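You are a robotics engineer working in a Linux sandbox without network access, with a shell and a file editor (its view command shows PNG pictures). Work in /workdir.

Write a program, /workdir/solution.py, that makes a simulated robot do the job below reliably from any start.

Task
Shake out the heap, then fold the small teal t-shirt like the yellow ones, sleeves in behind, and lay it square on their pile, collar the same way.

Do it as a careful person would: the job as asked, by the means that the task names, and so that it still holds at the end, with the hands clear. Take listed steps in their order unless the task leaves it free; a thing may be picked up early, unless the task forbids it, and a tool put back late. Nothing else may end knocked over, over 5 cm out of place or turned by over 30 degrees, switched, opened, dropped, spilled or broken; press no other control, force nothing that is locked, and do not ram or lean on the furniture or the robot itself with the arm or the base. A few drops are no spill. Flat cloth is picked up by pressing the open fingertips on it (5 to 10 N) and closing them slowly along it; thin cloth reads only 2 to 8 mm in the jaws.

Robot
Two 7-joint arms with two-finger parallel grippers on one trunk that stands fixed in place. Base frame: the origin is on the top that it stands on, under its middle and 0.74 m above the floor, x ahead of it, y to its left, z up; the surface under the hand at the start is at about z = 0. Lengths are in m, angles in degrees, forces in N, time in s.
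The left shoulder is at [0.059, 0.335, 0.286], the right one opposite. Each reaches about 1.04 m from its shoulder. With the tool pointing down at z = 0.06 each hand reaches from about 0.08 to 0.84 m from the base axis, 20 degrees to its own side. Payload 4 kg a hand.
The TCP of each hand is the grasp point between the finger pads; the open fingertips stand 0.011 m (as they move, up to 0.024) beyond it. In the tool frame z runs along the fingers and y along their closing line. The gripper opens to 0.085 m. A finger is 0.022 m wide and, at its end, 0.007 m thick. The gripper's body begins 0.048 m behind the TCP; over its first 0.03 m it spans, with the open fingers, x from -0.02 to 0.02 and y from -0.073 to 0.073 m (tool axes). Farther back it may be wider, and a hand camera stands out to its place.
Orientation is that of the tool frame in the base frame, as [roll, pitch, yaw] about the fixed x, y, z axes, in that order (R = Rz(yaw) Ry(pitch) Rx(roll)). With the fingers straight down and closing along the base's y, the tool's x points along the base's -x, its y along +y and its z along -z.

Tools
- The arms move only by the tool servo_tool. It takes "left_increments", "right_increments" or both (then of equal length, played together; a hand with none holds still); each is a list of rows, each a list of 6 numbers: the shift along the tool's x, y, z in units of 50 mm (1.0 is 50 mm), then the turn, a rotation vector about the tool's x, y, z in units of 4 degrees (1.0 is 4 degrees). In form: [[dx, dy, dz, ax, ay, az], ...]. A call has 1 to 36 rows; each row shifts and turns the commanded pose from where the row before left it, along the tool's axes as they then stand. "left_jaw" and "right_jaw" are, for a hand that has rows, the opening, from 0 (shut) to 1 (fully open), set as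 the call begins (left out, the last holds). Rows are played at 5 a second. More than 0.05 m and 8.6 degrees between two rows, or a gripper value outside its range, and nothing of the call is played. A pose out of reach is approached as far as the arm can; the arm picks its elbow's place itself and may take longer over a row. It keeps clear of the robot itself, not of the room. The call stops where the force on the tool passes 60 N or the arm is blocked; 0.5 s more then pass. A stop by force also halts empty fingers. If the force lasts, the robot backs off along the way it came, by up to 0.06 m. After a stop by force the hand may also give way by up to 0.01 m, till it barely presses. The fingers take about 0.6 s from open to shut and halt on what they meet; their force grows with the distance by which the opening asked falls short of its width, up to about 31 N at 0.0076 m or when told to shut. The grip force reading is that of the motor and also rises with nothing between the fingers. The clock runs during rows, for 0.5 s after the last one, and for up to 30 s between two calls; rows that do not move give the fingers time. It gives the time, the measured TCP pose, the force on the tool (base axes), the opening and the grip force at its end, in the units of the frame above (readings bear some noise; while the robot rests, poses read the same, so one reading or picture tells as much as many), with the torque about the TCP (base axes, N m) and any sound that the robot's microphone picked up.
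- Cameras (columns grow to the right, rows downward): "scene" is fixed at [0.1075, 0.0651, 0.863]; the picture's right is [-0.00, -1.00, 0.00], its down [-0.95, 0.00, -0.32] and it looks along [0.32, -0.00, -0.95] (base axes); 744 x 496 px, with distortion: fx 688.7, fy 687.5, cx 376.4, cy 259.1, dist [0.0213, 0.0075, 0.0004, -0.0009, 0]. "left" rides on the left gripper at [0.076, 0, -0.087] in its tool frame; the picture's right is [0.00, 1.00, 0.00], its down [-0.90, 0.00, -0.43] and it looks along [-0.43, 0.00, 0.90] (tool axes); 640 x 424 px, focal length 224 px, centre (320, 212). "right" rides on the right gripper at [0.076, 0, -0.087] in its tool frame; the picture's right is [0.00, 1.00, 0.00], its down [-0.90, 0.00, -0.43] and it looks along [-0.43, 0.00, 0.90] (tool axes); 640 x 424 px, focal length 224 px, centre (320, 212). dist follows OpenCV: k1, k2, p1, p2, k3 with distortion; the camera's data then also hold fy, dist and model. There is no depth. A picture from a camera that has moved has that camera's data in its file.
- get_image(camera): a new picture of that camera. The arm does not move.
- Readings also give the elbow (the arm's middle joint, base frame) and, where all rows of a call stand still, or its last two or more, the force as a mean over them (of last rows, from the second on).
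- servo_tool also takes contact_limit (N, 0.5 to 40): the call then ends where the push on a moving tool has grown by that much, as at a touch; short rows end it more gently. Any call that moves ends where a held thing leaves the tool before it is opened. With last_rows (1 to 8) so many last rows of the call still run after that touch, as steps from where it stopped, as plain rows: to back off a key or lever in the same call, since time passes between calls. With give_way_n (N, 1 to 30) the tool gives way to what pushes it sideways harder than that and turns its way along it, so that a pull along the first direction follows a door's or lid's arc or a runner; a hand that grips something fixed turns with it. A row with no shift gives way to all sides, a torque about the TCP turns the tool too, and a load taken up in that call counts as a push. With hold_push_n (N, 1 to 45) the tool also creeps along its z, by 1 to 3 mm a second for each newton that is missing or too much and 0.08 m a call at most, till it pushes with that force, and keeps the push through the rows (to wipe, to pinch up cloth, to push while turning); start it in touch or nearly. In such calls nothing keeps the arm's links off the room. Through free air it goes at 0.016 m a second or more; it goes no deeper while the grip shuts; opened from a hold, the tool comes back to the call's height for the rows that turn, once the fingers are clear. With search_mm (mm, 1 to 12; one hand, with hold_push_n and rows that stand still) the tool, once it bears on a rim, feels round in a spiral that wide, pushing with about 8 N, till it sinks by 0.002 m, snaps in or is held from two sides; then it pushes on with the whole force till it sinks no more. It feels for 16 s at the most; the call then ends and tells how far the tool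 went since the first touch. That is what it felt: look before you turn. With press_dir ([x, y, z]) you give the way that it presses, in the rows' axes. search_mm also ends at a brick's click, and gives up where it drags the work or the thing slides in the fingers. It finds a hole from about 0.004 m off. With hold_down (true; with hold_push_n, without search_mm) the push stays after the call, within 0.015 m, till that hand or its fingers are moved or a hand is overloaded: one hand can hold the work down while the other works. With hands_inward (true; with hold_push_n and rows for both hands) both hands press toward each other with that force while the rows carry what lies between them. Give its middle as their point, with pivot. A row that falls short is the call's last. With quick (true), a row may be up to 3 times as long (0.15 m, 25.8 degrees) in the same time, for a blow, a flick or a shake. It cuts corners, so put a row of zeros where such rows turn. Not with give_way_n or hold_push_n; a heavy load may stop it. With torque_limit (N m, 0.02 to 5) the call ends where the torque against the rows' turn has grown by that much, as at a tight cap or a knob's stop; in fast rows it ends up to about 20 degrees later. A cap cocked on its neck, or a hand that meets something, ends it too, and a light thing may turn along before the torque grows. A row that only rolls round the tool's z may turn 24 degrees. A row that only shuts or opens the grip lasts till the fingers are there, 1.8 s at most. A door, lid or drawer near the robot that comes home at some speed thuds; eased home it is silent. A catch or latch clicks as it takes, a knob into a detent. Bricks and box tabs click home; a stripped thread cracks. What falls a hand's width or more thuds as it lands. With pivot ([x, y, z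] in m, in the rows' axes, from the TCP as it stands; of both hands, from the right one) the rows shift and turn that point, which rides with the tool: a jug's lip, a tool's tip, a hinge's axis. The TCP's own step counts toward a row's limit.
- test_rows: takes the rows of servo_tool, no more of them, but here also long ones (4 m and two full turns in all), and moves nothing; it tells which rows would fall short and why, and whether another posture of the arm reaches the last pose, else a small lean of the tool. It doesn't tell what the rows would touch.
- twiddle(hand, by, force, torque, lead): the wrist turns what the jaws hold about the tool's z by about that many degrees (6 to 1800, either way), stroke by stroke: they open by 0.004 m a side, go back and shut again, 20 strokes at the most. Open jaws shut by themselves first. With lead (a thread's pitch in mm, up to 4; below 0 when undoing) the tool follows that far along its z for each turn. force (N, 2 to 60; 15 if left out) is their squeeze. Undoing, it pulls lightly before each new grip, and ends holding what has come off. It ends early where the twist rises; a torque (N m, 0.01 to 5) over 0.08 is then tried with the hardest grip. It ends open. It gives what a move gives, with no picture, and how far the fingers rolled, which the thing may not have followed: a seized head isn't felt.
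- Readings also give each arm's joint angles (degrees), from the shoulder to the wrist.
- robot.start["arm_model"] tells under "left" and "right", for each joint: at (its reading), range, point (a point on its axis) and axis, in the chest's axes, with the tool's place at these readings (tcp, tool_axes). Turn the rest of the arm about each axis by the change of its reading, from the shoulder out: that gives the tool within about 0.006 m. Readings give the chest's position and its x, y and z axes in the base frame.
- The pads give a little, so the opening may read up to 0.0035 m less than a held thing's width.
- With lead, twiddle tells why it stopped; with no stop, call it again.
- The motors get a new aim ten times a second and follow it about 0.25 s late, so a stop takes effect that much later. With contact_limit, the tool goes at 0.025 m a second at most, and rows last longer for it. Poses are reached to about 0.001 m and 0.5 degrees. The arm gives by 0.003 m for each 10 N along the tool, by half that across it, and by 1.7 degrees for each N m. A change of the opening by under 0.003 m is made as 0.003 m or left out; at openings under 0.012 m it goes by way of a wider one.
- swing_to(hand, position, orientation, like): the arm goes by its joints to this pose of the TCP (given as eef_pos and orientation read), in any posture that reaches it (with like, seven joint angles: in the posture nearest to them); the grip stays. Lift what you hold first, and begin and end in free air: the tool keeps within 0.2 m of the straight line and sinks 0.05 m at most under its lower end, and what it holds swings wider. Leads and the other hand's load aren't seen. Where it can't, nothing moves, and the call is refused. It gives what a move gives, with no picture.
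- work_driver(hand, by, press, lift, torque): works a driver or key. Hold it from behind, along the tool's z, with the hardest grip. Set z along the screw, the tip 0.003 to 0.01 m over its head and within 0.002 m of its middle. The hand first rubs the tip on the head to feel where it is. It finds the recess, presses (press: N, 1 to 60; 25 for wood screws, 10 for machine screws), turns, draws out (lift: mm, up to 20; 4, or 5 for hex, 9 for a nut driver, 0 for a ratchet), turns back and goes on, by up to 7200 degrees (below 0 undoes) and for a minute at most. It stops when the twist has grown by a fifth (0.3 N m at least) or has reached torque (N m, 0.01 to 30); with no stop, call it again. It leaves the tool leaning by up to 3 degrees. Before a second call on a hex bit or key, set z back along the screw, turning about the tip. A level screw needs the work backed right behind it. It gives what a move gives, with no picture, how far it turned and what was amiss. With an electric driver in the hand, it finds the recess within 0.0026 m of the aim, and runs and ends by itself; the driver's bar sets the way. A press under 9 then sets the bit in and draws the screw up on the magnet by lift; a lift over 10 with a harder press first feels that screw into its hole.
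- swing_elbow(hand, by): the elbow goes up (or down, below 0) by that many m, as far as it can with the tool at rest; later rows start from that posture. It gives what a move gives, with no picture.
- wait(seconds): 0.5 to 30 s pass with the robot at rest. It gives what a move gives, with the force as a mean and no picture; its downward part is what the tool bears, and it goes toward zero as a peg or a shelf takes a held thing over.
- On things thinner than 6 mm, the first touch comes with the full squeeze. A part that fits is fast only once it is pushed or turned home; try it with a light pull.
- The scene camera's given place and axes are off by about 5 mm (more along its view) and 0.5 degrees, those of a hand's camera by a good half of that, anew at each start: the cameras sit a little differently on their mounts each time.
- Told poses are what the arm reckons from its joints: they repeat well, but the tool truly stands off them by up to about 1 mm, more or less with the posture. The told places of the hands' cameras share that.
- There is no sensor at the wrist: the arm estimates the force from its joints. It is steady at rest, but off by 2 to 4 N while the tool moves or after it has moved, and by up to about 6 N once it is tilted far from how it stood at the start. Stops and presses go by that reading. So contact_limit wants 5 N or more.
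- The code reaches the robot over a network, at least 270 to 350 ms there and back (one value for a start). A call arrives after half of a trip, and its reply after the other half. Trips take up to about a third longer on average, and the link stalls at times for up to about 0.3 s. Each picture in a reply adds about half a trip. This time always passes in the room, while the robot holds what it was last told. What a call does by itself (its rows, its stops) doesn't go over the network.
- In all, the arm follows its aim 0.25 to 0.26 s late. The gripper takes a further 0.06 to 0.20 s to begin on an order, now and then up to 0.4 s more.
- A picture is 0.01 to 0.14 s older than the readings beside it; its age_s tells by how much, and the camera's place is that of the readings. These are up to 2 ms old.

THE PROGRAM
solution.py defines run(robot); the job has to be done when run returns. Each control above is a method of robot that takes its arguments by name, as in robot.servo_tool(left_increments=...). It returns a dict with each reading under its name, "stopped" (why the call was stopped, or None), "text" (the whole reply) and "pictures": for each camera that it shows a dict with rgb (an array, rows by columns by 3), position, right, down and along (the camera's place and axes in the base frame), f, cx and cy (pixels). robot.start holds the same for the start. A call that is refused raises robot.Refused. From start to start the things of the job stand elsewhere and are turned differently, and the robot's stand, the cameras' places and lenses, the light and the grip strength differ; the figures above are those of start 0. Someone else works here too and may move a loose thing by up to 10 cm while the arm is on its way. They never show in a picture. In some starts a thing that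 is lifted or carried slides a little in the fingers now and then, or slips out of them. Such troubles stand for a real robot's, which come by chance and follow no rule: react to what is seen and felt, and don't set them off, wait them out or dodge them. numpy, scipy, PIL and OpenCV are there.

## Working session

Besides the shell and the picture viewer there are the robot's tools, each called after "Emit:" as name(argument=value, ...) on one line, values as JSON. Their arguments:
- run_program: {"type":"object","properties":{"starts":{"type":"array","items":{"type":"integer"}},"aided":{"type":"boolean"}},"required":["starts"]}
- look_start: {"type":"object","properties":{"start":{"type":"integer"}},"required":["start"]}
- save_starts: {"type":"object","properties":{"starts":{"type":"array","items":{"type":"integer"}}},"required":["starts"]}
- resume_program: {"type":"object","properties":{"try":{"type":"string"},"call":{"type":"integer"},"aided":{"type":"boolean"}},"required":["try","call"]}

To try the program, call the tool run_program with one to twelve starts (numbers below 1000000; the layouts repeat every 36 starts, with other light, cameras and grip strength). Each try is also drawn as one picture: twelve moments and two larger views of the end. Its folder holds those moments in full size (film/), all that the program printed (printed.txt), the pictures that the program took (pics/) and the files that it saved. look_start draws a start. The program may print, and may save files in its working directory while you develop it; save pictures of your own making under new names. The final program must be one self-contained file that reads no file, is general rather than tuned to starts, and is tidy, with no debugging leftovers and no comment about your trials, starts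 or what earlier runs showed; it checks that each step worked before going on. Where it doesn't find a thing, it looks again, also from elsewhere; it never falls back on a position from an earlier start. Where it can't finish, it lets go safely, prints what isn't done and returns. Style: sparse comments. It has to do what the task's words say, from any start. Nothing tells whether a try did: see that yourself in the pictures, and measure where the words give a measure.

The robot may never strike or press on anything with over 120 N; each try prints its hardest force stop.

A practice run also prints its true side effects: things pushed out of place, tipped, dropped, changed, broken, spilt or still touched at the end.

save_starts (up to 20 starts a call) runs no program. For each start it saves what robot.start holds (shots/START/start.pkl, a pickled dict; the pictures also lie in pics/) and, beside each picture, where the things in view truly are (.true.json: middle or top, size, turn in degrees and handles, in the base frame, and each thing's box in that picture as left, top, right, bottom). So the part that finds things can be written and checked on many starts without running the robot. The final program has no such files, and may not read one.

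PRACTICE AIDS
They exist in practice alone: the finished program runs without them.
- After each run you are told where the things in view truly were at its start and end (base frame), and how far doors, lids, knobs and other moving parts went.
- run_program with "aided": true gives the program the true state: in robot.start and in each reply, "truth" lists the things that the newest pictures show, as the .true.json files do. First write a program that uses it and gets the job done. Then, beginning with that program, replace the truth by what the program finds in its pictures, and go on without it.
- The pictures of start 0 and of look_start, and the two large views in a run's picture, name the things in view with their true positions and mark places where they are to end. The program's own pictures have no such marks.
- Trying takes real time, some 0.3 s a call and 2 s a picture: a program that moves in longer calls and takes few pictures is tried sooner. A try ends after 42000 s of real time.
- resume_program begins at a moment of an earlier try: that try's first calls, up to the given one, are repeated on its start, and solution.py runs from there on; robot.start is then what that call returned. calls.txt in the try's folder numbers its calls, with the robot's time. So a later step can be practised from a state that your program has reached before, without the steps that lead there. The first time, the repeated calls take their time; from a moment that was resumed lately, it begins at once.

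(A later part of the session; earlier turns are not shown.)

```bash
cd /workdir && sed -n 1,520p solution.py
```

```text
"""Shake out the teal t-shirt, fold it and lay it on the pile of yellow ones.

A hand's pose is [x, y, z, yaw, lean_x, lean_y]: the place of the shut fingertips' lowest edge,
the heading of the tool's x and the way in which the fingers lean out of the vertical (degrees).
"""
from collections import namedtuple
from contextlib import suppress
from heapq import heappop, heappush
from itertools import combinations, product

import cv2
import numpy as np
from scipy import ndimage
from scipy.optimize import minimize
from scipy.spatial.distance import cdist
from scipy.spatial.transform import Rotation
from scipy.stats import theilslopes

HANDS = ("left", "right")
OTHER = {"left": "right", "right": "left"}
SIDE = {"left": 1, "right": -1}
BASES = {hand: np.array([0.06, 0.33 * SIDE[hand]]) for hand in HANDS}
SHOULDER_Z, UPPER_ARM, FOREARM, WRIST, FINGERTIP = 0.286, 0.421, 0.3144, 0.3095, 0.0248
FULL_OPENING = 0.085
CLEAR_Z = 0.13


class Trouble(Exception):
    """A step did not work; the job goes on from a fresh look."""


class Blocked(Trouble):
    """An arm could not follow its rows."""


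def first(items):
    return items[0]


def wrap(angle):
    return (angle + 180.0) % 360.0 - 180.0


def heading(v):
    return np.degrees(np.arctan2(v[..., 1], v[..., 0]))


def along(angle):
    return np.stack([np.cos(np.radians(angle)), np.sin(np.radians(angle))], -1)


def length(v):
    return np.sqrt(np.einsum("...i,...i", v, v))


def cross(a, b):
    return a[:, [1, 2, 0]] * b[:, [2, 0, 1]] - a[:, [2, 0, 1]] * b[:, [1, 2, 0]]


def unit(v):
    return v / (length(v)[..., None] + 1e-12)


def turned(v, angle):
    return np.asarray(v, float) @ np.array([along(angle), along(angle + 90)])


def pose(xy, z, yaw, lean=(0.0, 0.0)):
    return np.array([*xy, z, yaw, *lean], float)


def shifted(poses, xy=(0, 0), z=0.0):
    return {hand: q + pose(xy, z, 0) for hand, q in poses.items()}


# ---------------------------------------------------------------- what the arms can reach

HAND_BALLS = np.array([[0, 0, -0.005, 0.025], [0, 0.035, -0.07, 0.033], [0, -0.035, -0.07, 0.033],
                       [-0.01, 0, -0.13, 0.055], [0.078, 0, -0.10, 0.03], [0.045, 0, -0.17, 0.05],
                       [0, 0, -0.22, 0.045], [0, 0, -0.31, 0.055]])
RADII = np.r_[HAND_BALLS[:, 3], 0.045, 0.045, 0.05, 0.07, 0.05, 0.05, 0.05]
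TRUNK_BALLS = [[0.01, 0, 0.03, 0.06], [0.01, 0, 0.1, 0.06]] + [[-0.02, 0, z, 0.03] for z in np.arange(0.2, 0.9, 0.08)]
BASE_BALLS = {hand: [[*BASES[hand], z, r] for z, r in ((0.03, 0.056), (0.1, 0.056), (0.17, 0.054), (0.27, 0.07))]
              for hand in HANDS}
FIXED_BALLS = {hand: np.array(TRUNK_BALLS + BASE_BALLS[OTHER[hand]]) for hand in HANDS}


def tool_frames(poses):
    """TCP places and tool axes of fingertip poses."""
    poses = np.atleast_2d(poses)
    (c, s), o = along(poses[:, 3]).T, np.zeros(len(poses))
    tilt = Rotation.from_rotvec(np.stack([poses[:, 5], -poses[:, 4], o], 1), degrees=True).as_matrix()
    axes = tilt @ np.stack([c, s, o, s, -c, o, o, o, o - 1], 1).reshape(-1, 3, 3)
    tcp = poses[:, :3] - axes[:, :, 2] * FINGERTIP
    tcp[:, :2] += axes[:, :2, 0] * 0.0066 * np.clip(axes[:, 2:, 0] / 0.25, -1, 1)
    tcp[:, 2] += 0.011 * np.abs(axes[:, 2, 0])
    return tcp, axes


def skimming(q):
    """The pose in which the lower of two tilted, open fingertips just meets the table."""
    return q + pose((0, 0), 0.036 * abs(tool_frames(q)[1][0, 2, 1]) - 0.0055, 0)


def unwound(hand, xy, yaw):
    out = heading(xy - BASES[hand])
    return out + wrap(yaw - out)


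def gaps(these, these_radii, those, those_radii):
    """Least gap between each of these sets of balls and each of those."""
    d = cdist(np.concatenate(these.swapaxes(0, 1)), np.concatenate(those))
    d = d.reshape(len(these_radii), len(these), len(those), -1)
    d -= these_radii[:, None, None, None]
    return (d.min(0) - those_radii).min(2)


def elbow_up(hand, poses):
    """Joint angles, wrist and elbow of an arm that stays in one upright plane."""
    def angle(a, b, axis):
        return np.degrees(np.arctan2((cross(a, b) * axis).sum(1), (a * b).sum(1)))

    tcp, axes = tool_frames(poses)
    fingers, shoulder = axes[:, :, 2], np.append(BASES[hand], SHOULDER_Z)
    wrist = tcp - fingers * WRIST
    v = wrist - shoulder
    reach, out = length(v), unit(v * [1, 1, 0])
    cosine = (UPPER_ARM ** 2 + reach ** 2 - FOREARM ** 2) / (2 * UPPER_ARM * reach)
    rise = np.arcsin(v[:, 2] / reach) + np.arccos(np.clip(cosine, -1, 1))
    upper = out * np.cos(rise)[:, None] + np.outer(np.sin(rise), [0, 0, 1])
    elbow, normal = shoulder + UPPER_ARM * upper, out[:, [1, 0, 2]] * [-1, 1, 0]
    forearm = unit(wrist - elbow)
    hinge, side = unit(cross(forearm, fingers)), SIDE[hand]
    joints = [-side * heading(out), 90 - np.degrees(rise), 0 * rise, angle(upper, forearm, normal),
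              side * angle(normal, hinge, forearm), angle(forearm, fingers, hinge),
              side * angle(cross(fingers, hinge), axes[:, :, 0], fingers)]
    return np.array(joints), wrist, elbow


def posture(hand, poses):
    """Room left to the arm's limits (m) and balls that cover the arm."""
    poses, shoulder = np.atleast_2d(poses), np.append(BASES[hand], SHOULDER_Z)
    tcp, axes = tool_frames(poses)
    joints, wrist, elbow = elbow_up(hand, poses)
    wound = SIDE[hand] * (heading(poses[:, :2] - BASES[hand]) - poses[:, 3])
    j5, j6, j7 = np.abs([joints[4], joints[5], wound + wrap(joints[6] - wound)])
    reach, radius = length(wrist - shoulder), length(wrist[:, :2] - BASES[hand])
    balls = tcp[:, None] + HAND_BALLS[:, :3] @ axes.transpose(0, 2, 1)
    to_base = (length(balls[:, :, :2] - BASES[hand]) - HAND_BALLS[:, 3]).min(1) - 0.07
    to_base = np.minimum(to_base, length(poses[:, :2] - BASES[hand]) - 0.092)
    to_table = (balls[:, 1:, 2] - HAND_BALLS[1:, 3]).min(1) - 0.025
    links = [wrist + (elbow - wrist) * t for t in (0.25, 0.5, 0.75, 1)]
    links += [elbow + (shoulder - elbow) * t for t in (0.25, 0.5, 0.75)]
    balls, fixed = np.concatenate([balls, np.stack(links, 1)], 1), FIXED_BALLS[hand]
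    to_trunk = gaps(balls, RADII, fixed[None, :, :3], fixed[:, 3])[:, 0] - 0.01
    room = np.min([0.722 - reach, reach - 0.262, radius - 0.15, to_base, to_table, to_trunk, 0.002 * (112 - j6),
                   0.002 * (j6 - 10), 0.001 * (125 - j5), 0.001 * (164 - j7)], 0)
    return room, balls


def strain(room, steepness=1500):
    return np.maximum(0.03 - room, 0) ** 2 * 1500 + np.maximum(-room, 0) * steepness


def meeting(left, right):
    """Strain of each posture of the left arm beside each of the right; no arm is to pass over the other."""
    def from_top(a, b):
        return gaps(a[:, 9:, :2], RADII[9:], b[:, :, :2], RADII)

    over = np.minimum(from_top(left, right), from_top(right, left).T)
    return strain(gaps(left, RADII, right, RADII) - 0.005) + strain(over + 0.02, 300)


def path_strain(path):
    (room_l, balls_l), (room_r, balls_r) = (posture(hand, [poses[hand] for poses in path]) for hand in HANDS)
    return strain(room_l) + strain(room_r) + np.diag(meeting(balls_l, balls_r))


def swing(start, goal, steps=8):
    """Poses from start to goal, each hand going round its arm's base."""
    def polar(hand, q):
        out = heading(q[:2] - BASES[hand])
        return np.array([out, length(q[:2] - BASES[hand]), q[2], q[3] - out, *turned(q[4:], -out)])

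    def between(hand, t):
        p = polar(hand, start[hand]) * (1 - t) + polar(hand, goal[hand]) * t
        return pose(BASES[hand] + along(p[0]) * p[1], p[2], p[3] + p[0], turned(p[4:], p[0]))

    return [{hand: between(hand, k / steps) for hand in HANDS} for k in range(1, steps + 1)]


def aside(hand):
    return pose(BASES[hand] + 0.38 * along(25 * SIDE[hand]), 0.36, 25 * SIDE[hand])


def view_pose(hand, target, height, turn=0.0):
    """Cost and pose that show the target in the part of the picture which the fingers leave free."""
    out = heading(target - BASES[hand])
    options, costs = [], []
    for slant, lower in product(range(-24, 45, 4), (0, 0.05, 0.1, 0.15)):
        q = pose((0, 0), 0, out + turn, along(out) * slant + along(out + turn) * 8.5)
        (tcp,), (axes,) = tool_frames(q)
        camera = np.append(target - along(out) * (height - lower) * np.tan(np.radians(slant)), height - lower)
        q[:3] = camera - tcp - axes @ [0.076, 0, -0.087]
        options.append(q)
        costs.append((slant / 30) ** 2 + lower * 10)
    costs = costs + strain(posture(hand, options)[0])
    return costs.min(), options[costs.argmin()]


# ---------------------------------------------------------------- moving

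class Arms:
    def __init__(self, robot):
        self.robot = robot
        self.read(robot.start)

    def read(self, reply):
        self.reply, self.at = reply, {}
        for hand in HANDS:
            axes = Rotation.from_euler("xyz", reply[hand + "_orientation"], degrees=True).as_matrix()
            lean = unit(axes[:2, 2]) * np.degrees(np.arccos(np.clip(-axes[2, 2], -1, 1)))
            yaw = heading(Rotation.from_rotvec([-lean[1], lean[0], 0], degrees=True).apply(axes[:, 0]))
            q = pose((0, 0), 0, yaw, lean)
            q[:3] = reply[hand + "_eef_pos"] - tool_frames(q)[0][0]
            by_joint = heading(q[:2] - BASES[hand]) - SIDE[hand] * reply[hand + "_joint angles"][6]
            q[3] = by_joint + wrap(yaw - by_joint)
            self.at[hand] = q

    def width(self, hand):
        return self.reply[hand + "_width"]

    def force(self, hand):
        return np.array(self.reply[hand + "_contact_force"])

    def picture(self, camera):
        return self.robot.get_image(camera=camera)["pictures"][camera]

    def play(self, path, jaw=None, **options):
        """Run a path of poses, one for each row."""
        for row in range(0, len(path), 36):
            part, call = path[row:row + 36], dict(options)
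            for hand in part[0]:
                tcp, axes = tool_frames([self.at[hand]] + [poses[hand] for poses in part])
                back = axes[:-1].transpose(0, 2, 1)
                shifts = (back @ np.diff(tcp, axis=0)[:, :, None])[:, :, 0]
                turns = Rotation.from_matrix(back @ axes[1:]).as_rotvec(degrees=True)
                call[hand + "_increments"] = np.c_[shifts / 0.05, turns / 4].tolist()
                if length(shifts).max() > 0.0495 or length(turns).max() > 8.5:
                    call["quick"] = True
                if jaw is not None:
                    call[hand + "_jaw"] = jaw / FULL_OPENING
            try:
                self.read(self.robot.servo_tool(**call))
            except self.robot.Refused as refusal:
                raise Trouble(f"a move was refused: {refusal}")
            stopped = self.reply["stopped"]
            if stopped and "other arm" not in stopped:
                raise Trouble(stopped)
            if stopped or "out of reach" in self.reply["text"] and self.distance(part[-1]) > 0.01:
                raise Blocked("a hand fell short of its aim")

    def distance(self, poses):
        return max(length((q - self.at[hand]) * [1, 1, 1, 0.001, 0.001, 0.001]) for hand, q in poses.items())

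    def move(self, *stops, step=0.04, turn=8.0, jaw=None, tries=3):
        """Go straight from stop to stop."""
        path, last = [], self.at
        for stop in stops:
            change = {hand: stop[hand] - last[hand] for hand in stop}
            rows = int(np.ceil(max(max(length(d[:3]) / step, length(d[3:]) * 1.1 / turn, 1) for d in change.values())))
            path += [{hand: last[hand] + change[hand] * k / rows for hand in stop} for k in range(1, rows + 1)]
            last = stop
        pauses = [row for row in range(12, len(path) - 4, 12) if min(q[2] for q in path[row].values()) > 0.27]
        try:
            for start, end in zip([0] + pauses, pauses + [len(path)]):
                if start:
                    self.raise_elbows(0.12)
                self.play(path[start:end], jaw)
        except Blocked:
            if not tries or not self.raise_elbows():
                raise
            done = np.argmin([self.distance(poses) for poses in path])
            self.move(*path[done:], step=step, turn=turn, tries=tries - 1)

    def stay(self, rows, jaw=None, hands=HANDS, **options):
        self.play([{hand: self.at[hand] for hand in hands}] * rows, jaw, **options)

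    def swing_to(self, hand, q, like):
        (tcp,), (axes,) = tool_frames(q)
        with suppress(self.robot.Refused):
            self.read(self.robot.swing_to(hand=hand, position=tcp.tolist(), like=like.tolist(),
                                          orientation=Rotation.from_matrix(axes).as_euler("xyz", degrees=True).tolist()))

    def raise_elbows(self, drift=0.03):
        """Rows let the elbows drift; bring them back up in small steps, which keep the tools in place."""
        raised = False
        for hand, q in self.at.items():
            joints, _, elbow = elbow_up(hand, q)
            if length(elbow[0] - self.reply[hand + "_elbow"]) > drift:
                now, raised = np.array(self.reply[hand + "_joint angles"]), True
                for like in np.linspace(now, joints[:, 0], 2 + int(np.abs(joints[:, 0] - now).max() / 25))[1:]:
                    self.swing_to(hand, q, like)
        return raised

    def swing_by_joints(self, goal):
        for hand in HANDS + HANDS[:1]:
            if self.distance({hand: goal[hand]}) > 0.005:
                self.swing_to(hand, goal[hand], elbow_up(hand, goal[hand])[0][:, 0])

    def rise(self):
        if min(q[2] for q in self.at.values()) < CLEAR_Z - 0.01:
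            goal = {hand: pose(q[:2], max(q[2], CLEAR_Z), q[3], q[4:]) for hand, q in self.at.items()}
            try:
                self.move(goal)
            except Blocked:
                self.swing_by_joints({hand: q + pose(unit(aside(hand)[:2] - q[:2]) * 0.04, 0, 0)
                                      for hand, q in goal.items()})

    def travel(self, goal, jaw=None):
        """Take the empty hands through free air, by a way that keeps the arms apart."""
        self.rise()
        start, goal, rest = self.at, {**self.at, **goal}, {hand: aside(hand) for hand in HANDS}
        routes = [[goal], [rest, goal]]
        for hand in HANDS:
            other = OTHER[hand]
            routes += [[{**start, hand: goal[hand]}, goal], [{**goal, other: rest[other]}, goal],
                       [{**start, other: rest[other]}, goal],
                       [{**start, other: rest[other]}, {**goal, other: rest[other]}, goal],
                       [{**start, hand: rest[hand]}, rest, {**goal, other: rest[other]}, goal]]
        paths = [sum((swing(a, b) for a, b in zip([start] + route, route)), []) for route in routes]
        path = min(paths, key=lambda p: path_strain(p).max() + 0.03 * len(p))
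        try:
            self.move(*path, step=0.1, turn=20, jaw=jaw)
        except Blocked:
            self.swing_by_joints(goal)
            if self.distance(goal) > 0.02:
                self.swing_by_joints(rest)
                self.swing_by_joints(goal)
            if self.distance(goal) > 0.02:
                raise


# ---------------------------------------------------------------- seeing

CELL = 0.0025
CORNER = np.array([-0.05, -0.85])
GRID = CORNER + CELL * np.moveaxis(np.mgrid[:400, :680], 0, -1)
PILE_TOP = 0.042
PILE_BOX = np.array([[-0.116, -0.093], [0.109, 0.093]])
BODY_HALF, BODY_LENGTH = 0.16, 0.435
PACKET_MIDDLE = 0.325


def mirrored(left, right=None):
    return np.array(left + [(u, -v) for u, v in (right or left)[::-1] if v])


def resampled(line, step):
    run = np.r_[0, np.cumsum(length(np.diff(line, axis=0)))]
    marks = np.linspace(0, run[-1], int(run[-1] / step) + 2)
    return np.c_[np.interp(marks, run, line[:, 0]), np.interp(marks, run, line[:, 1])]


def closed(line):
    return np.r_[line, line[:1]]


# Outlines as (towards the collar, to the left): a yellow shirt from its middle, the teal one from its hem.
FOLDED = mirrored([(0.094, 0), (0.097, 0.03), (0.104, 0.049), (0.092, 0.058), (0.082, 0.088), (0, 0.089),
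                   (-0.1, 0.082), (-0.11, 0.072), (-0.112, 0)])
NECKLINE = mirrored([(0.08, -0.053), (0.06, -0.045), (0.045, -0.03), (0.036, 0)])
NECK = [(0.422, 0), (BODY_LENGTH, 0.047), (0.42, 0.058), (0.408, 0.091)]
OPEN_SIDE = NECK + [(0.385, 0.16), (0.35, 0.21), (0.265, 0.185), (0.265, BODY_HALF), (0, BODY_HALF), (0, 0)]
FOLDED_SIDE = NECK + [(0, 0.085), (0, 0)]
SPREAD, STRIP = mirrored(OPEN_SIDE), mirrored(FOLDED_SIDE)
PACKET = mirrored(NECK + [(0.223, 0.089), (0.213, 0.08), (0.213, 0)])
STAGES = (SPREAD, mirrored(FOLDED_SIDE, OPEN_SIDE), STRIP, PACKET)


class Frame(namedtuple("Frame", "origin angle")):
    def world(self, points):
        return self.origin + turned(points, self.angle)

    def local(self, points):
        return turned(points - self.origin, -self.angle)


def sample(raster, points):
    cells = np.moveaxis((np.atleast_2d(points) - CORNER) / CELL, -1, 0)
    return ndimage.map_coordinates(raster, cells, order=1, output=float, mode="nearest")


def filled(polygon):
    cells = np.round((polygon - CORNER) / CELL).astype(np.int32)[:, ::-1]
    return cv2.fillPoly(np.zeros(GRID.shape[:2], np.uint8), [cells.copy()], 1) > 0


def depth(mask):
    """How far each cell lies inside the mask (m); below 0 outside."""
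    inside, outside = (cv2.distanceTransform(m.astype(np.uint8), cv2.DIST_L2, 5) for m in (mask, ~mask))
    return np.clip(np.where(mask, inside - 0.5, 0.5 - outside), -1e4, 1e4) * CELL


def grown(mask, by):
    return depth(mask) > -by


def main_part(mask, weight=1.0):
    labels, count = ndimage.label(mask)
    return labels == np.bincount(labels.ravel(), (mask * weight).ravel())[1:].argmax() + 1 if count else mask


def project(picture, points):
    d = points - picture["position"]
    ahead = np.maximum(d @ picture["along"], 1e-3)
    x, y = d @ picture["right"] / ahead, d @ picture["down"] / ahead
    if picture.get("dist") is not None:
        k1, k2, p1, p2, k3 = picture["dist"]
        r = np.minimum(x * x + y * y, 1.5)
        gain = 1 + k1 * r + k2 * r ** 2 + k3 * r ** 3
        x, y = x * gain + 2 * p1 * x * y + p2 * (r + 2 * x * x), y * gain + p1 * (r + 2 * y * y) + 2 * p2 * x * y
    return picture["f"] * x + picture["cx"], picture.get("fy", picture["f"]) * y + picture["cy"]


def colours(picture, points, on_hand=True):
    """The picture's colours at a raster of points, and which of them it shows."""
    u, v = (np.clip(w, -9, 9999).astype(np.float32) for w in project(picture, points))
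    rows, columns = picture["rgb"].shape[:2]
    seen = (u > 1) & (u < columns - 2) & (v > 1) & (v < rows - 2)
    if on_hand:
        seen &= v < picture["cy"] + 18 + np.maximum(np.abs(u - picture["cx"]) - 115, 0)
    return cv2.remap(np.asarray(picture["rgb"], np.float32), u, v, cv2.INTER_LINEAR), seen


def from_above(picture, z, on_hand=True):
    return colours(picture, np.dstack([GRID, np.full(GRID.shape[:2], z)]), on_hand)


def tealness(rgb):
    red, green, blue = np.moveaxis(cv2.GaussianBlur(rgb, (0, 0), 0.7), -1, 0)
    return 0.6 * green + 0.35 * blue - red - 4


def find_table(pictures):
    """The table is the bright area on which all pictures agree, up to its straight edges."""
    bright, dark = np.zeros((2, *GRID.shape[:2]), bool)
    near = length(GRID - [0.3, 0]) < 0.2
    for picture in pictures:
        rgb, seen = from_above(picture, 0)
        green = cv2.GaussianBlur(rgb, (0, 0), 1)[..., 1]
        light = green > 0.6 * np.percentile(green[seen & near], 70)
        bright |= seen & light
        dark |= seen & ~light & (tealness(rgb) < 0)
    core = grown(main_part(grown(bright & ~dark, -0.06)), 0.06)
    border, table = dark & grown(core, 0.004), np.ones_like(core)
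    for _ in range(5):
        lines = cv2.HoughLines(border.astype(np.uint8), 2, np.radians(0.5), 100)
        if lines is None:
            break
        offset, angle = lines[0].ravel()[:2]
        beyond = (GRID - CORNER) @ [np.sin(angle), np.cos(angle)] - offset * CELL
        beyond *= -np.sign(beyond[core].mean())
        border &= np.abs(beyond) > 0.02
        if (beyond[core] > 0).mean() < 0.1:
            table &= beyond < 0
    return table & grown(core, 0.3)


def pile_evidence(picture, table, on_hand=True):
    """Rasters of edges towards yellow (two) and of dark seams."""
    rgb, seen = from_above(picture, PILE_TOP - 0.004, on_hand)
    red, green, blue = np.moveaxis(cv2.GaussianBlur(rgb, (0, 0), 1.3), -1, 0)
    hue = np.degrees(np.arctan2(1.732 * (green - blue), np.maximum(2 * red - green - blue, 1)))
    slope = np.array(np.gradient(hue + 0.2 * (green - blue)))
    seams = np.tanh((cv2.GaussianBlur(green + blue, (0, 0), 4) - green - blue) / 10)
    usable = grown(seen & table & (tealness(rgb) < 0), -0.008)
    return np.array([*(slope / np.sqrt((slope ** 2).sum(0) + 2.0)), seams], np.float32) * usable


def pile_marks():
    rim, seam = resampled(closed(FOLDED), 0.005), resampled(NECKLINE, 0.005)
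    return (rim[1:] + rim[:-1]) / 2, turned(unit(np.diff(rim, axis=0)), 90), seam


def pile_score(evidence, frame):
    rim, inward, seam = pile_marks()
    rim, inward = frame.world(rim), turned(inward, frame.angle)
    edges = sample(evidence[0], rim) * inward[:, 0] + sample(evidence[1], rim) * inward[:, 1]
    return edges.mean() + 0.2 * sample(evidence[2], frame.world(seam)).mean()


def refined(score, frame, reach=1, tries=150):
    """The nearby frame with the highest score, after that score."""
    def moved(p):
        return Frame(frame.origin + p[:2] * 0.005, frame.angle + p[2] * 2)

    best = minimize(lambda p: -score(moved(p)), np.zeros(3), method="Nelder-Mead",
                    options=dict(initial_simplex=np.eye(4, 3, -1) * reach, xatol=0.03, fatol=1, maxfev=tries))
    return -best.fun, moved(best.x)


def find_pile(evidence):
    """Score, lead over the opposite collar direction, and frame of the best match to a folded shirt."""
    rim, inward, _ = pile_marks()
    soft = [cv2.GaussianBlur(layer, (0, 0), 1.5)[::2, ::2] for layer in evidence[:2]]
    peaks = []
    for angle in range(0, 360, 8):
        cells = tuple(np.round(turned(rim, angle) / (2 * CELL)).astype(int).T + 30)
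        match = 0
        for layer, weights in zip(soft, turned(inward, angle).T):
            kernel = np.zeros((61, 61), np.float32)
            np.add.at(kernel, cells, weights)
            match = match + cv2.filter2D(layer, -1, kernel, borderType=cv2.BORDER_CONSTANT)
        peaks.append((match.max(), angle, GRID[::2, ::2].reshape(-1, 2)[match.argmax()]))
    fits = [refined(lambda f: pile_score(evidence, f), Frame(place - along(angle) * flip / 180 * 0.015, angle + flip))
            for _, angle, place in sorted(peaks, key=first)[-3:] for flip in (0, 180)]
    score, frame = max(fits, key=first)
    return score, score - max(s for s, f in fits if abs(wrap(f.angle - frame.angle)) > 60), frame
```

```bash
cd /workdir && sed -n 520,885p solution.py
```

```text
def crease(picture, frame, side, near):
    """Points (u, distance from the axis) of a side's edge that a hand camera sees from close by."""
    u, v = np.meshgrid(np.arange(0.02, 0.39, 0.002), np.arange(0.04, 0.16, 0.001), indexing="ij")
    rgb, seen = colours(picture, np.dstack([frame.world(np.dstack([u, side * v])), np.full(u.shape, 0.008)]))
    teal = ndimage.binary_opening(seen & (tealness(rgb) > 0), np.ones((3, 3)))
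    rows, columns = np.arange(len(u)), (teal * v).argmax(1)
    clear = ndimage.minimum_filter1d(seen, 15, mode="constant")[rows, columns]
    return np.c_[u[:, 0], v[0, columns]][clear & (np.abs(u[:, 0] - near) < 0.09)]


Corner = namedtuple("Corner", "place inward turn")
Match = namedtuple("Match", "mean worst overhang frame")


class Cloth:
    """The teal shirt as seen from above; later pictures fill in what the first does not show."""

    def __init__(self, pictures, table, z=0.005):
        rgb, seen = from_above(pictures[0], z)
        for more, shown in (from_above(picture, z) for picture in pictures[1:]):
            rgb, seen = np.where(seen[..., None], rgb, more), seen | shown
        strength = tealness(rgb)
        teal = seen & (strength > 0) & grown(table, 0.05)
        teal &= main_part(grown(teal, 0.004), np.maximum(strength, 0))
        self.mask = grown(grown(ndimage.binary_fill_holes(teal), -0.003), 0.003)
        self.area = self.mask.sum() * CELL ** 2
        self.found = self.area > 0.008
        if self.found:
            self.unseen = GRID[grown(self.mask, 0.008) & ~seen]
            self.depth = depth(self.mask)
            self.pattern = self.mask & (strength < -8)
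            self.teal, self.light = teal, rgb[..., 1]
            rim = max(cv2.findContours(self.mask.astype(np.uint8), cv2.RETR_EXTERNAL, cv2.CHAIN_APPROX_NONE)[0], key=len)
            rim = resampled(closed(CORNER + CELL * rim[:, 0, ::-1]), CELL)[:-1]
            self.rim = ndimage.gaussian_filter1d(rim, 1, axis=0, mode="wrap")
            self.middle = (rim.min(0) + rim.max(0)) / 2

    def shows_print(self):
        return self.pattern.sum() * CELL ** 2 > 0.001

    def corners(self):
        """Place, inward direction and turn (degrees) of each corner that sticks out."""
        ahead, behind = unit(np.roll(self.rim, -10, 0) - self.rim), unit(np.roll(self.rim, 10, 0) - self.rim)
        inward = unit(ahead + behind)
        turn = np.degrees(np.arccos(np.clip(-(ahead * behind).sum(1), -1, 1)))
        turn *= sample(self.depth, self.rim + 0.008 * inward) > 0
        peaks = (turn == ndimage.maximum_filter1d(turn, 17, mode="wrap")) & (turn > 25)
        return [Corner(self.rim[i], inward[i], turn[i]) for i in np.flatnonzero(peaks)]

    def misfit(self, frame, points, cap=0.015):
        return np.minimum(np.abs(sample(self.depth, frame.world(points))), cap)

    def fit(self, frame, points):
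        return refined(lambda f: -self.misfit(f, points).mean(), frame, 2)[1]

    def match(self, outline, angle):
        """Mean misfit, worst misfit (both without the sleeves), overhang and frame of the outline's best fit."""
        marks = resampled(closed(outline), 0.01)
        marks = marks[(marks[:, 0] < 0.24) | (np.abs(marks[:, 1]) < 0.11)]
        middle = (outline.min(0) + outline.max(0)) / 2
        centre = GRID[self.mask].mean(0)
        fits = [self.fit(Frame(centre - turned(middle, a), a), marks) for a in (angle, angle - 20, angle + 20)]
        frame = self.fit(min(fits, key=lambda f: self.misfit(f, marks).mean()), marks)
        misfit = self.misfit(frame, marks, 0.05)
        return Match(misfit.mean(), misfit.max(), -sample(depth(filled(frame.world(outline))), self.rim).min(), frame)

    def packet(self, angle):
        """The match to a folded shirt of the cloth's own length and width, and that size."""
        frame, u = self.match(PACKET, angle).frame, np.linspace(0.25, 0.39, 15)
        size = np.array([np.ptp(frame.local(self.rim)[:, 0]), np.median(self.edge(frame, 1, u) + self.edge(frame, -1, u))])
        middle = np.array([PACKET_MIDDLE, 0])
        return self.match(middle + (PACKET - middle) * size / np.ptp(PACKET, axis=0), frame.angle), size

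    def hem(self):
        """The best straight edge of the body's width between two square sides: its flaw and frame."""
        def marks(half):
            return resampled(mirrored([(0.14, -half), (0, -half)]), 0.012)

        def flaw(frame, half):
            return self.misfit(frame, marks(half), 0.04).mean() / 0.005 + abs(half - BODY_HALF) / 0.025

        options = []
        for angle in range(0, 360, 4):
            u, v = turned(self.rim, -angle).T
            sides = v[(u > u.min() + min(0.03, np.ptp(u) / 2)) & (u < u.min() + 0.1)]
            origin = turned((u.min() + 0.004, (sides.min() + sides.max()) / 2), angle)
            options.append((Frame(origin, angle), np.ptp(sides) / 2))
        frame, half = min(options, key=lambda option: flaw(*option))
        frame = self.fit(frame, marks(half))
        return flaw(frame, half), frame

    def lies_face_down(self, hem):
        """The print is on the front; the top of the shirt may be turned over onto the body or under it."""
        top = np.median(self.ends(hem, [-0.09, -0.07, 0.07, 0.09])[1])
        chest = hem.world(list(product(np.linspace(top - 0.14, top - 0.006, 40), np.linspace(-0.03, 0.03, 20))))
        printed = sample(self.teal, chest).mean() < 0.975
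        lines = 1 - cv2.GaussianBlur(self.light, (0, 0), 1) / (cv2.GaussianBlur(self.light, (0, 0), 3) + 1)
        u, slope, v = np.meshgrid(np.arange(0.05, top - 0.03, 0.002), np.linspace(0, 0.7, 12), np.linspace(0.06, 0.14, 30))
        shoulders = min(sample(lines, hem.world(np.stack([u + slope * (v - 0.1), side * v], -1))).mean(2).max()
                        for side in (1, -1))
        return not printed if top > 0.31 else printed == (shoulders > 0.028)

    def outermost(self, frame, way, free):
        """A grip just inside the free place that lies farthest along this way in the frame."""
        way, inner = turned(unit(np.array(way, float)), frame.angle), self.depth > 0.007
        return GRID[inner][(GRID[inner] @ way + 3 * np.minimum(free[inner] + 0.005, 0)).argmax()]

    def edge(self, frame, side, u):
        """How far the cloth reaches to one side of the frame's axis, at each u."""
        v = np.arange(0, 0.3, 0.001)
        points = np.stack(np.broadcast_arrays(np.reshape(u, (-1, 1)), side * v), -1)
        return np.squeeze(((sample(self.depth, frame.world(points)) > 0) * v).max(1))

    def ends(self, frame, v):
        """Where the cloth begins and ends along the frame's axis, at each v."""
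        u = np.arange(-0.3, 0.6, 0.001)
        points = np.stack(np.broadcast_arrays(u, np.reshape(v, (-1, 1))), -1)
        inside = sample(self.depth, frame.world(points)) > 0
        return u[inside.argmax(1)], u[::-1][inside[:, ::-1].argmax(1)]

    def strip(self, frame):
        """The frame along the middle of the folded strip, from its hem, with its half width there and its length."""
        u = np.linspace(0.03, 0.37, 25)
        left, right = self.edge(frame, 1, u), self.edge(frame, -1, u)
        slope, offset = theilslopes((left - right) / 2, u)[:2]
        frame = Frame(frame.world((0, offset)), frame.angle + np.degrees(slope))
        near, far = self.ends(frame, np.linspace(-0.07, 0.07, 29))
        hem = np.median(near)
        return Frame(frame.world((hem, 0)), frame.angle), (left[0] + right[0]) / 2, far.max() - hem


# ---------------------------------------------------------------- planning for two hands

# Two grips at a height; the fingers may be tilted about the line between them, best by the first of the tilts.
# Thick cloth needs more length to bend out of fingers that trail less: bend is that length for each degree.
Hold = namedtuple("Hold", "a b z tilts bend", defaults=[0.0])
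Plan = namedtuple("Plan", "cost hands legs")
UPRIGHT, ANY_TILT = np.array([0]), np.array([0, 18, -18, 36, -36, 52, -52, 68, -68])
SCOOP, TRAILING = np.array([18, 10, 26]), np.array([20, 32, 8, -4, -16, -28])
SLANTS = np.array([-30, -15, 0, 10, 20, 30, 40])
ORDERS = (HANDS, HANDS[::-1])


def hold_across(frame, u, half, z, tilts=ANY_TILT, bend=0.0):
    return Hold(*frame.world([(u, half), (u, -half)]), z, tilts * np.sign(half), bend)


def held(at, hands):
    return Hold(at[hands[0]][:2], at[hands[1]][:2], at[hands[0]][2], ANY_TILT)


def hand_options(hand, place, hold, inward, yaws):
    """For each yaw and each slant towards the other hand, the two best poses, with their costs and balls."""
    yaw, slant, tilt = (x.ravel() for x in np.meshgrid(yaws, SLANTS, hold.tilts, indexing="ij"))
    across = along(heading(hold.a - hold.b) - 90)
    places = place + np.outer(hold.tilts[0] - tilt, across * hold.bend)
    poses = np.c_[places, np.full(len(yaw), hold.z), yaw, np.outer(slant, inward) + np.outer(tilt, across)]
    room, balls = posture(hand, poses)
    liking = ((slant - 5) / 35) ** 2 + ((tilt - hold.tilts[0]) / 25) ** 2
    if hold.z < 0.06:
        room = np.minimum(room, posture(hand, poses + pose((0, 0), CLEAR_Z, 0))[0] + 0.005)
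    else:
        liking *= 0.3
    costs = (strain(room) + liking).reshape(-1, len(hold.tilts))
    best = (costs.argsort(1)[:, :2] + np.arange(len(costs))[:, None] * len(hold.tilts)).reshape(len(yaws), -1)
    return np.c_[poses, slant, tilt][best], costs.ravel()[best], balls[best.ravel()]


def leading_up(before, after, hands):
    """Holds from one to the next that do not cross the arms."""
    def state(hold):
        line = (hold.a - hold.b) * SIDE[hands[0]]
        return np.array([*(hold.a + hold.b) / 2, hold.z, wrap(heading(line) - 90), length(line) / 2])

    start, change = state(before), state(after) - state(before)
    count = int(max(length(change[:3]) / 0.15, abs(change[3]) / 25)) + 1
    states = [start + change * k / count for k in range(1, count)]
    return [hold_across(Frame(s[:2], s[3]), 0, s[4] * SIDE[hands[0]], s[2]) for s in states] + [after]


def plan_holds(holds, hands, dense=True, at=None, firm=0.015):
    """Poses for holds[i] and the way there are legs[i]; hands[0] has grip a. With at, the grips are taken already.

    A change of slant wrings the cloth; firm is its cost for each degree.
    """
    legs = [holds[:1]] + [leading_up(a, b, hands) if dense else [b] for a, b in zip(holds, holds[1:])]
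    offsets, steps = {}, []
    for hold in sum(legs, []):
        places = dict(zip(hands, hold[:2]))
        facing = wrap(heading(places["left"] - places["right"]) - 90)
        options = []
        for hand in HANDS:
            if not steps:
                yaws = [at[hand][3]] if at else [unwound(hand, places[hand], facing + turn) for turn in (90, -90)]
                offsets[hand] = np.array(yaws) - facing
            inward = unit(places[OTHER[hand]] - places[hand])
            if at and not steps:
                taken = np.array([[[*at[hand], at[hand][4:] @ inward, 0]]])
                options.append((taken, np.zeros((1, 1)), posture(hand, at[hand])[1]))
            else:
                options.append(hand_options(hand, places[hand], hold, inward, facing + offsets[hand]))
        (left, cost_l, balls_l), (right, cost_r, balls_r) = options
        costs = meeting(balls_l, balls_r).reshape(cost_l.shape + cost_r.shape) + np.add.outer(cost_l, cost_r)
        if hold.bend:
            costs += (np.subtract.outer(left[..., 7], right[..., 7]) / 16) ** 2
        steps.append((left, right, costs.transpose(0, 2, 1, 3)))
    bounds = sum(costs.min((2, 3)) for _, _, costs in steps)
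    best = (np.inf, [])
    for (i, j), bound in sorted(np.ndenumerate(bounds), key=lambda item: item[1]):
        if bound < best[0]:
            chain = [(left[i], right[j], costs[i, j]) for left, right, costs in steps]
            best = min(best, smoothest(chain, firm, 1 / 40 ** 2 if dense else 0), key=first)
    path = iter(best[1])
    return Plan(best[0], hands, [[next(path) for _ in leg] for leg in legs])


def smoothest(steps, firm, calm):
    """Pick a pose for each hand from each step, so that the costs and the changes of lean stay small."""
    def changes(before, after):
        change = before[:, None, 4:] - after[:, 4:]
        return calm * (change[..., :2] ** 2).sum(2) + firm * np.abs(change[..., 2])

    totals, links = [steps[0][2]], []
    for before, (left, right, costs) in zip(steps, steps[1:]):
        links.append((changes(before[0], left), changes(before[1], right)))
        total = (totals[-1][:, None] + links[-1][0][:, :, None]).min(0)
        totals.append((total[:, :, None] + links[-1][1]).min(1) + costs)
    picks = [np.unravel_index(totals[-1].argmin(), totals[-1].shape)]
    for total, (left, right) in zip(totals[-2::-1], links[::-1]):
        i, j = picks[-1]
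        picks.append(np.unravel_index((total + np.add.outer(left[:, i], right[:, j])).argmin(), total.shape))
    path = [{"left": left[i, :6], "right": right[j, :6]} for (left, right, _), (i, j) in zip(steps, picks[::-1])]
    return totals[-1].min(), path


def best_plan(holds, dense=True, **options):
    return min((plan_holds(holds, hands, dense, **options) for hands in ORDERS), key=first)


# ---------------------------------------------------------------- where to work

INSET = 0.012
HEM_HANG = 0.415
PACKET_GRIP = 0.068
PACKET_BITE = 0.014
PACKET_FIRM = 0.24
LEAST_COST = 1.2


def arched(start, end, arch):
    return [start, Hold((start.a + end.a) / 2, (start.b + end.b) / 2, arch * length(end.a - start.a), ANY_TILT[:3]), end]


def side_fold(frame, side, hem=(INSET, 0.148), sleeve=(0.345, 0.18), ends=(0.05, 0.05)):
    grips = np.array([hem, sleeve])
    return arched(Hold(*frame.world(grips * [1, side]), 0, UPRIGHT),
                  Hold(*frame.world(np.c_[grips[:, 0], ends] * [1, side]), 0.028, TRAILING * side), 0.375)


def half_fold(frame, half=0.083, total=BODY_LENGTH):
    return arched(hold_across(frame, INSET, half - 0.015, 0, UPRIGHT),
                  hold_across(frame, 2 * total - 0.498, half - 0.015, 0.02, -TRAILING), 0.35)


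def off_table(fold, half=PACKET_GRIP, bite=PACKET_BITE):
    return [hold_across(fold, bite, half, 0, SCOOP, -0.0003), hold_across(fold, 0.05, half, 0.1),
            hold_across(fold, 0.1, half, 0.295)]


def onto_pile(pile, half=PACKET_GRIP, bite=PACKET_BITE, size=0.22):
    """The packet hangs from its fold, brushes the pile's collar end and is drawn out over the pile."""
    end = bite + 0.009 - size / 2
    return [hold_across(pile, end + 0.22, -half, 0.295), hold_across(pile, end + 0.235, -half, 0.225),
            hold_across(pile, end + 0.185, -half, 0.205),
            hold_across(pile, end + 0.045, -half, PILE_TOP + 0.03, TRAILING, 0.00028),
            hold_across(pile, end, -half, PILE_TOP + 0.016, TRAILING, 0.00028)]


def hanging(hands, x, facing, span, height):
    return hold_across(Frame(np.array([x, 0]), facing), 0, SIDE[hands[0]] * span / 2, height)


def laying(frame, half, hang):
    """Draw hanging cloth out on the table, so that its held edge ends at the frame's origin."""
    return [hold_across(frame, hang + 0.05, half, hang), hold_across(frame, hang / 2 + 0.025, half, hang / 2),
            hold_across(frame, 0.02, half, 0.015, TRAILING)]


class Room:
    """The free part of the table, and the best places on it for each step."""

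    def __init__(self, table, pile):
        self.table, self.pile, self.fold_sites = table, pile, {}
        edge, stack = depth(table), -depth(filled(pile.world(FOLDED)))
        robot = np.min([length(GRID - [0.01, 0]) - 0.06] + [length(GRID - base) - 0.05 for base in BASES.values()], 0)
        self.for_cloth = np.min([edge + 0.03, stack - 0.015, robot - 0.01], 0)
        self.for_fingers = np.min([edge - 0.022, stack - 0.05, robot - 0.03], 0)
        self.on_pile = -stack

    def crowding(self, origins, angle, cloth, grips):
        rooms = [sample(free, np.atleast_2d(origins)[:, None] + turned(points, angle)).min(1)
                 for free, points in ((self.for_cloth, cloth), (self.for_fingers, grips))]
        return 2 * sum(strain(room, 750) for room in rooms)

    def search(self, outline, grips, costs, tries, polish=0):
        """The frame where the outline and grips have room and the sum of the costs is least, after that sum."""
        def total(frame):
            return self.crowding(*frame, cloth, grips)[0] + sum(cost(frame) for cost in costs)

        rim = resampled(closed(outline), 0.04)
        middle = rim.mean(0)
        cloth = np.r_[outline, rim, (rim[::4] + middle) / 2, [middle]]
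        cells = np.array(list(product(np.arange(0.25, 0.6, 0.06), np.arange(-0.36, 0.37, 0.06))))
        places = cells[:, None] + list(product((0, -0.02, 0.02), repeat=2))
        options = []
        for angle in range(-180, 180, 15):
            origins = places - turned(middle, angle)
            crowd = self.crowding(origins.reshape(-1, 2), angle, cloth, grips).reshape(len(cells), -1)
            rank = crowd.min(1) + 15 * length(cells - [0.4, 0])
            options += [(rank[i], crowd[i, k], Frame(origins[i, k], angle)) for i, k in enumerate(crowd.argmin(1))]
        queue = sorted((crowd, n, 0, frame) for n, (_, crowd, frame) in enumerate(sorted(options, key=first)[:tries]))
        found = []
        while len(found) < max(polish, 1):
            value, n, done, frame = heappop(queue)
            if done < len(costs):
                heappush(queue, (value + costs[done](frame) - LEAST_COST, n, done + 1, frame))
            else:
                found.append((value + done * LEAST_COST, frame))
        for _, frame in found[:polish]:
            score, frame = refined(lambda f: -total(f), frame, 3, 50)
            found.append((-score, frame))
        return min(found, key=first)

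    def fold_site(self, hands):
        """Where hands that hold the hem in this order best lay the shirt face down, after its cost."""
        def lifted(frame):
            return off_table(Frame(frame.world((0.215, 0)), frame.angle))

        if hands not in self.fold_sites:
            costs = [lambda f: plan_holds(laying(f, 0.148, HEM_HANG), hands, False).cost,
                     lambda f: best_plan(half_fold(f), False).cost,
                     lambda f: best_plan(lifted(f)[:1] + onto_pile(self.pile)[1::3], False, firm=PACKET_FIRM).cost / 2,
                     lambda f: best_plan(side_fold(f, 1), False).cost,
                     lambda f: best_plan(side_fold(f, -1), False).cost,
                     lambda f: best_plan(lifted(f) + onto_pile(self.pile), firm=PACKET_FIRM).cost / 3]
            grips = mirrored([(0.345, 0.175), (INSET, 0.148), (0.005, 0.07)])
            self.fold_sites[hands] = self.search(SPREAD, grips, costs, 400, 2)
        return self.fold_sites[hands]

    def lay_site(self, half, hang, holding=HANDS, at=None):
        """Cost, frame and order of hands for laying out what is held, to be taken up again by other corners."""
        sites = []
        for hands in ORDERS:
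            start = held(at, hands) if at else hanging(hands, 0.4, 0, 2 * half, 0.46)
            if len(holding) == 2:
                outline = mirrored([(hang - 0.03, 0.17), (0.1, 0.18), (0, half + 0.01)])
                grips = mirrored([(hang - 0.08, 0.15), (INSET, half)])
            else:
                line = [0, half if holding[0] == hands[0] else -half]
                outline, grips = mirrored([(hang, 0.08), (0, 0.03)]) + line, np.array([(0, 0), (hang - 0.05, 0)]) + line
            costs = [lambda f: best_plan([Hold(*f.world(grips[[0, -1]]), 0, UPRIGHT)]).cost,
                     lambda f: plan_holds([start] + laying(f, half, hang), hands, False, at).cost / 2,
                     lambda f: plan_holds([start] + laying(f, half, hang), hands, True, at).cost]
            sites.append((*self.search(outline, grips, costs, 150, 1), hands))
```

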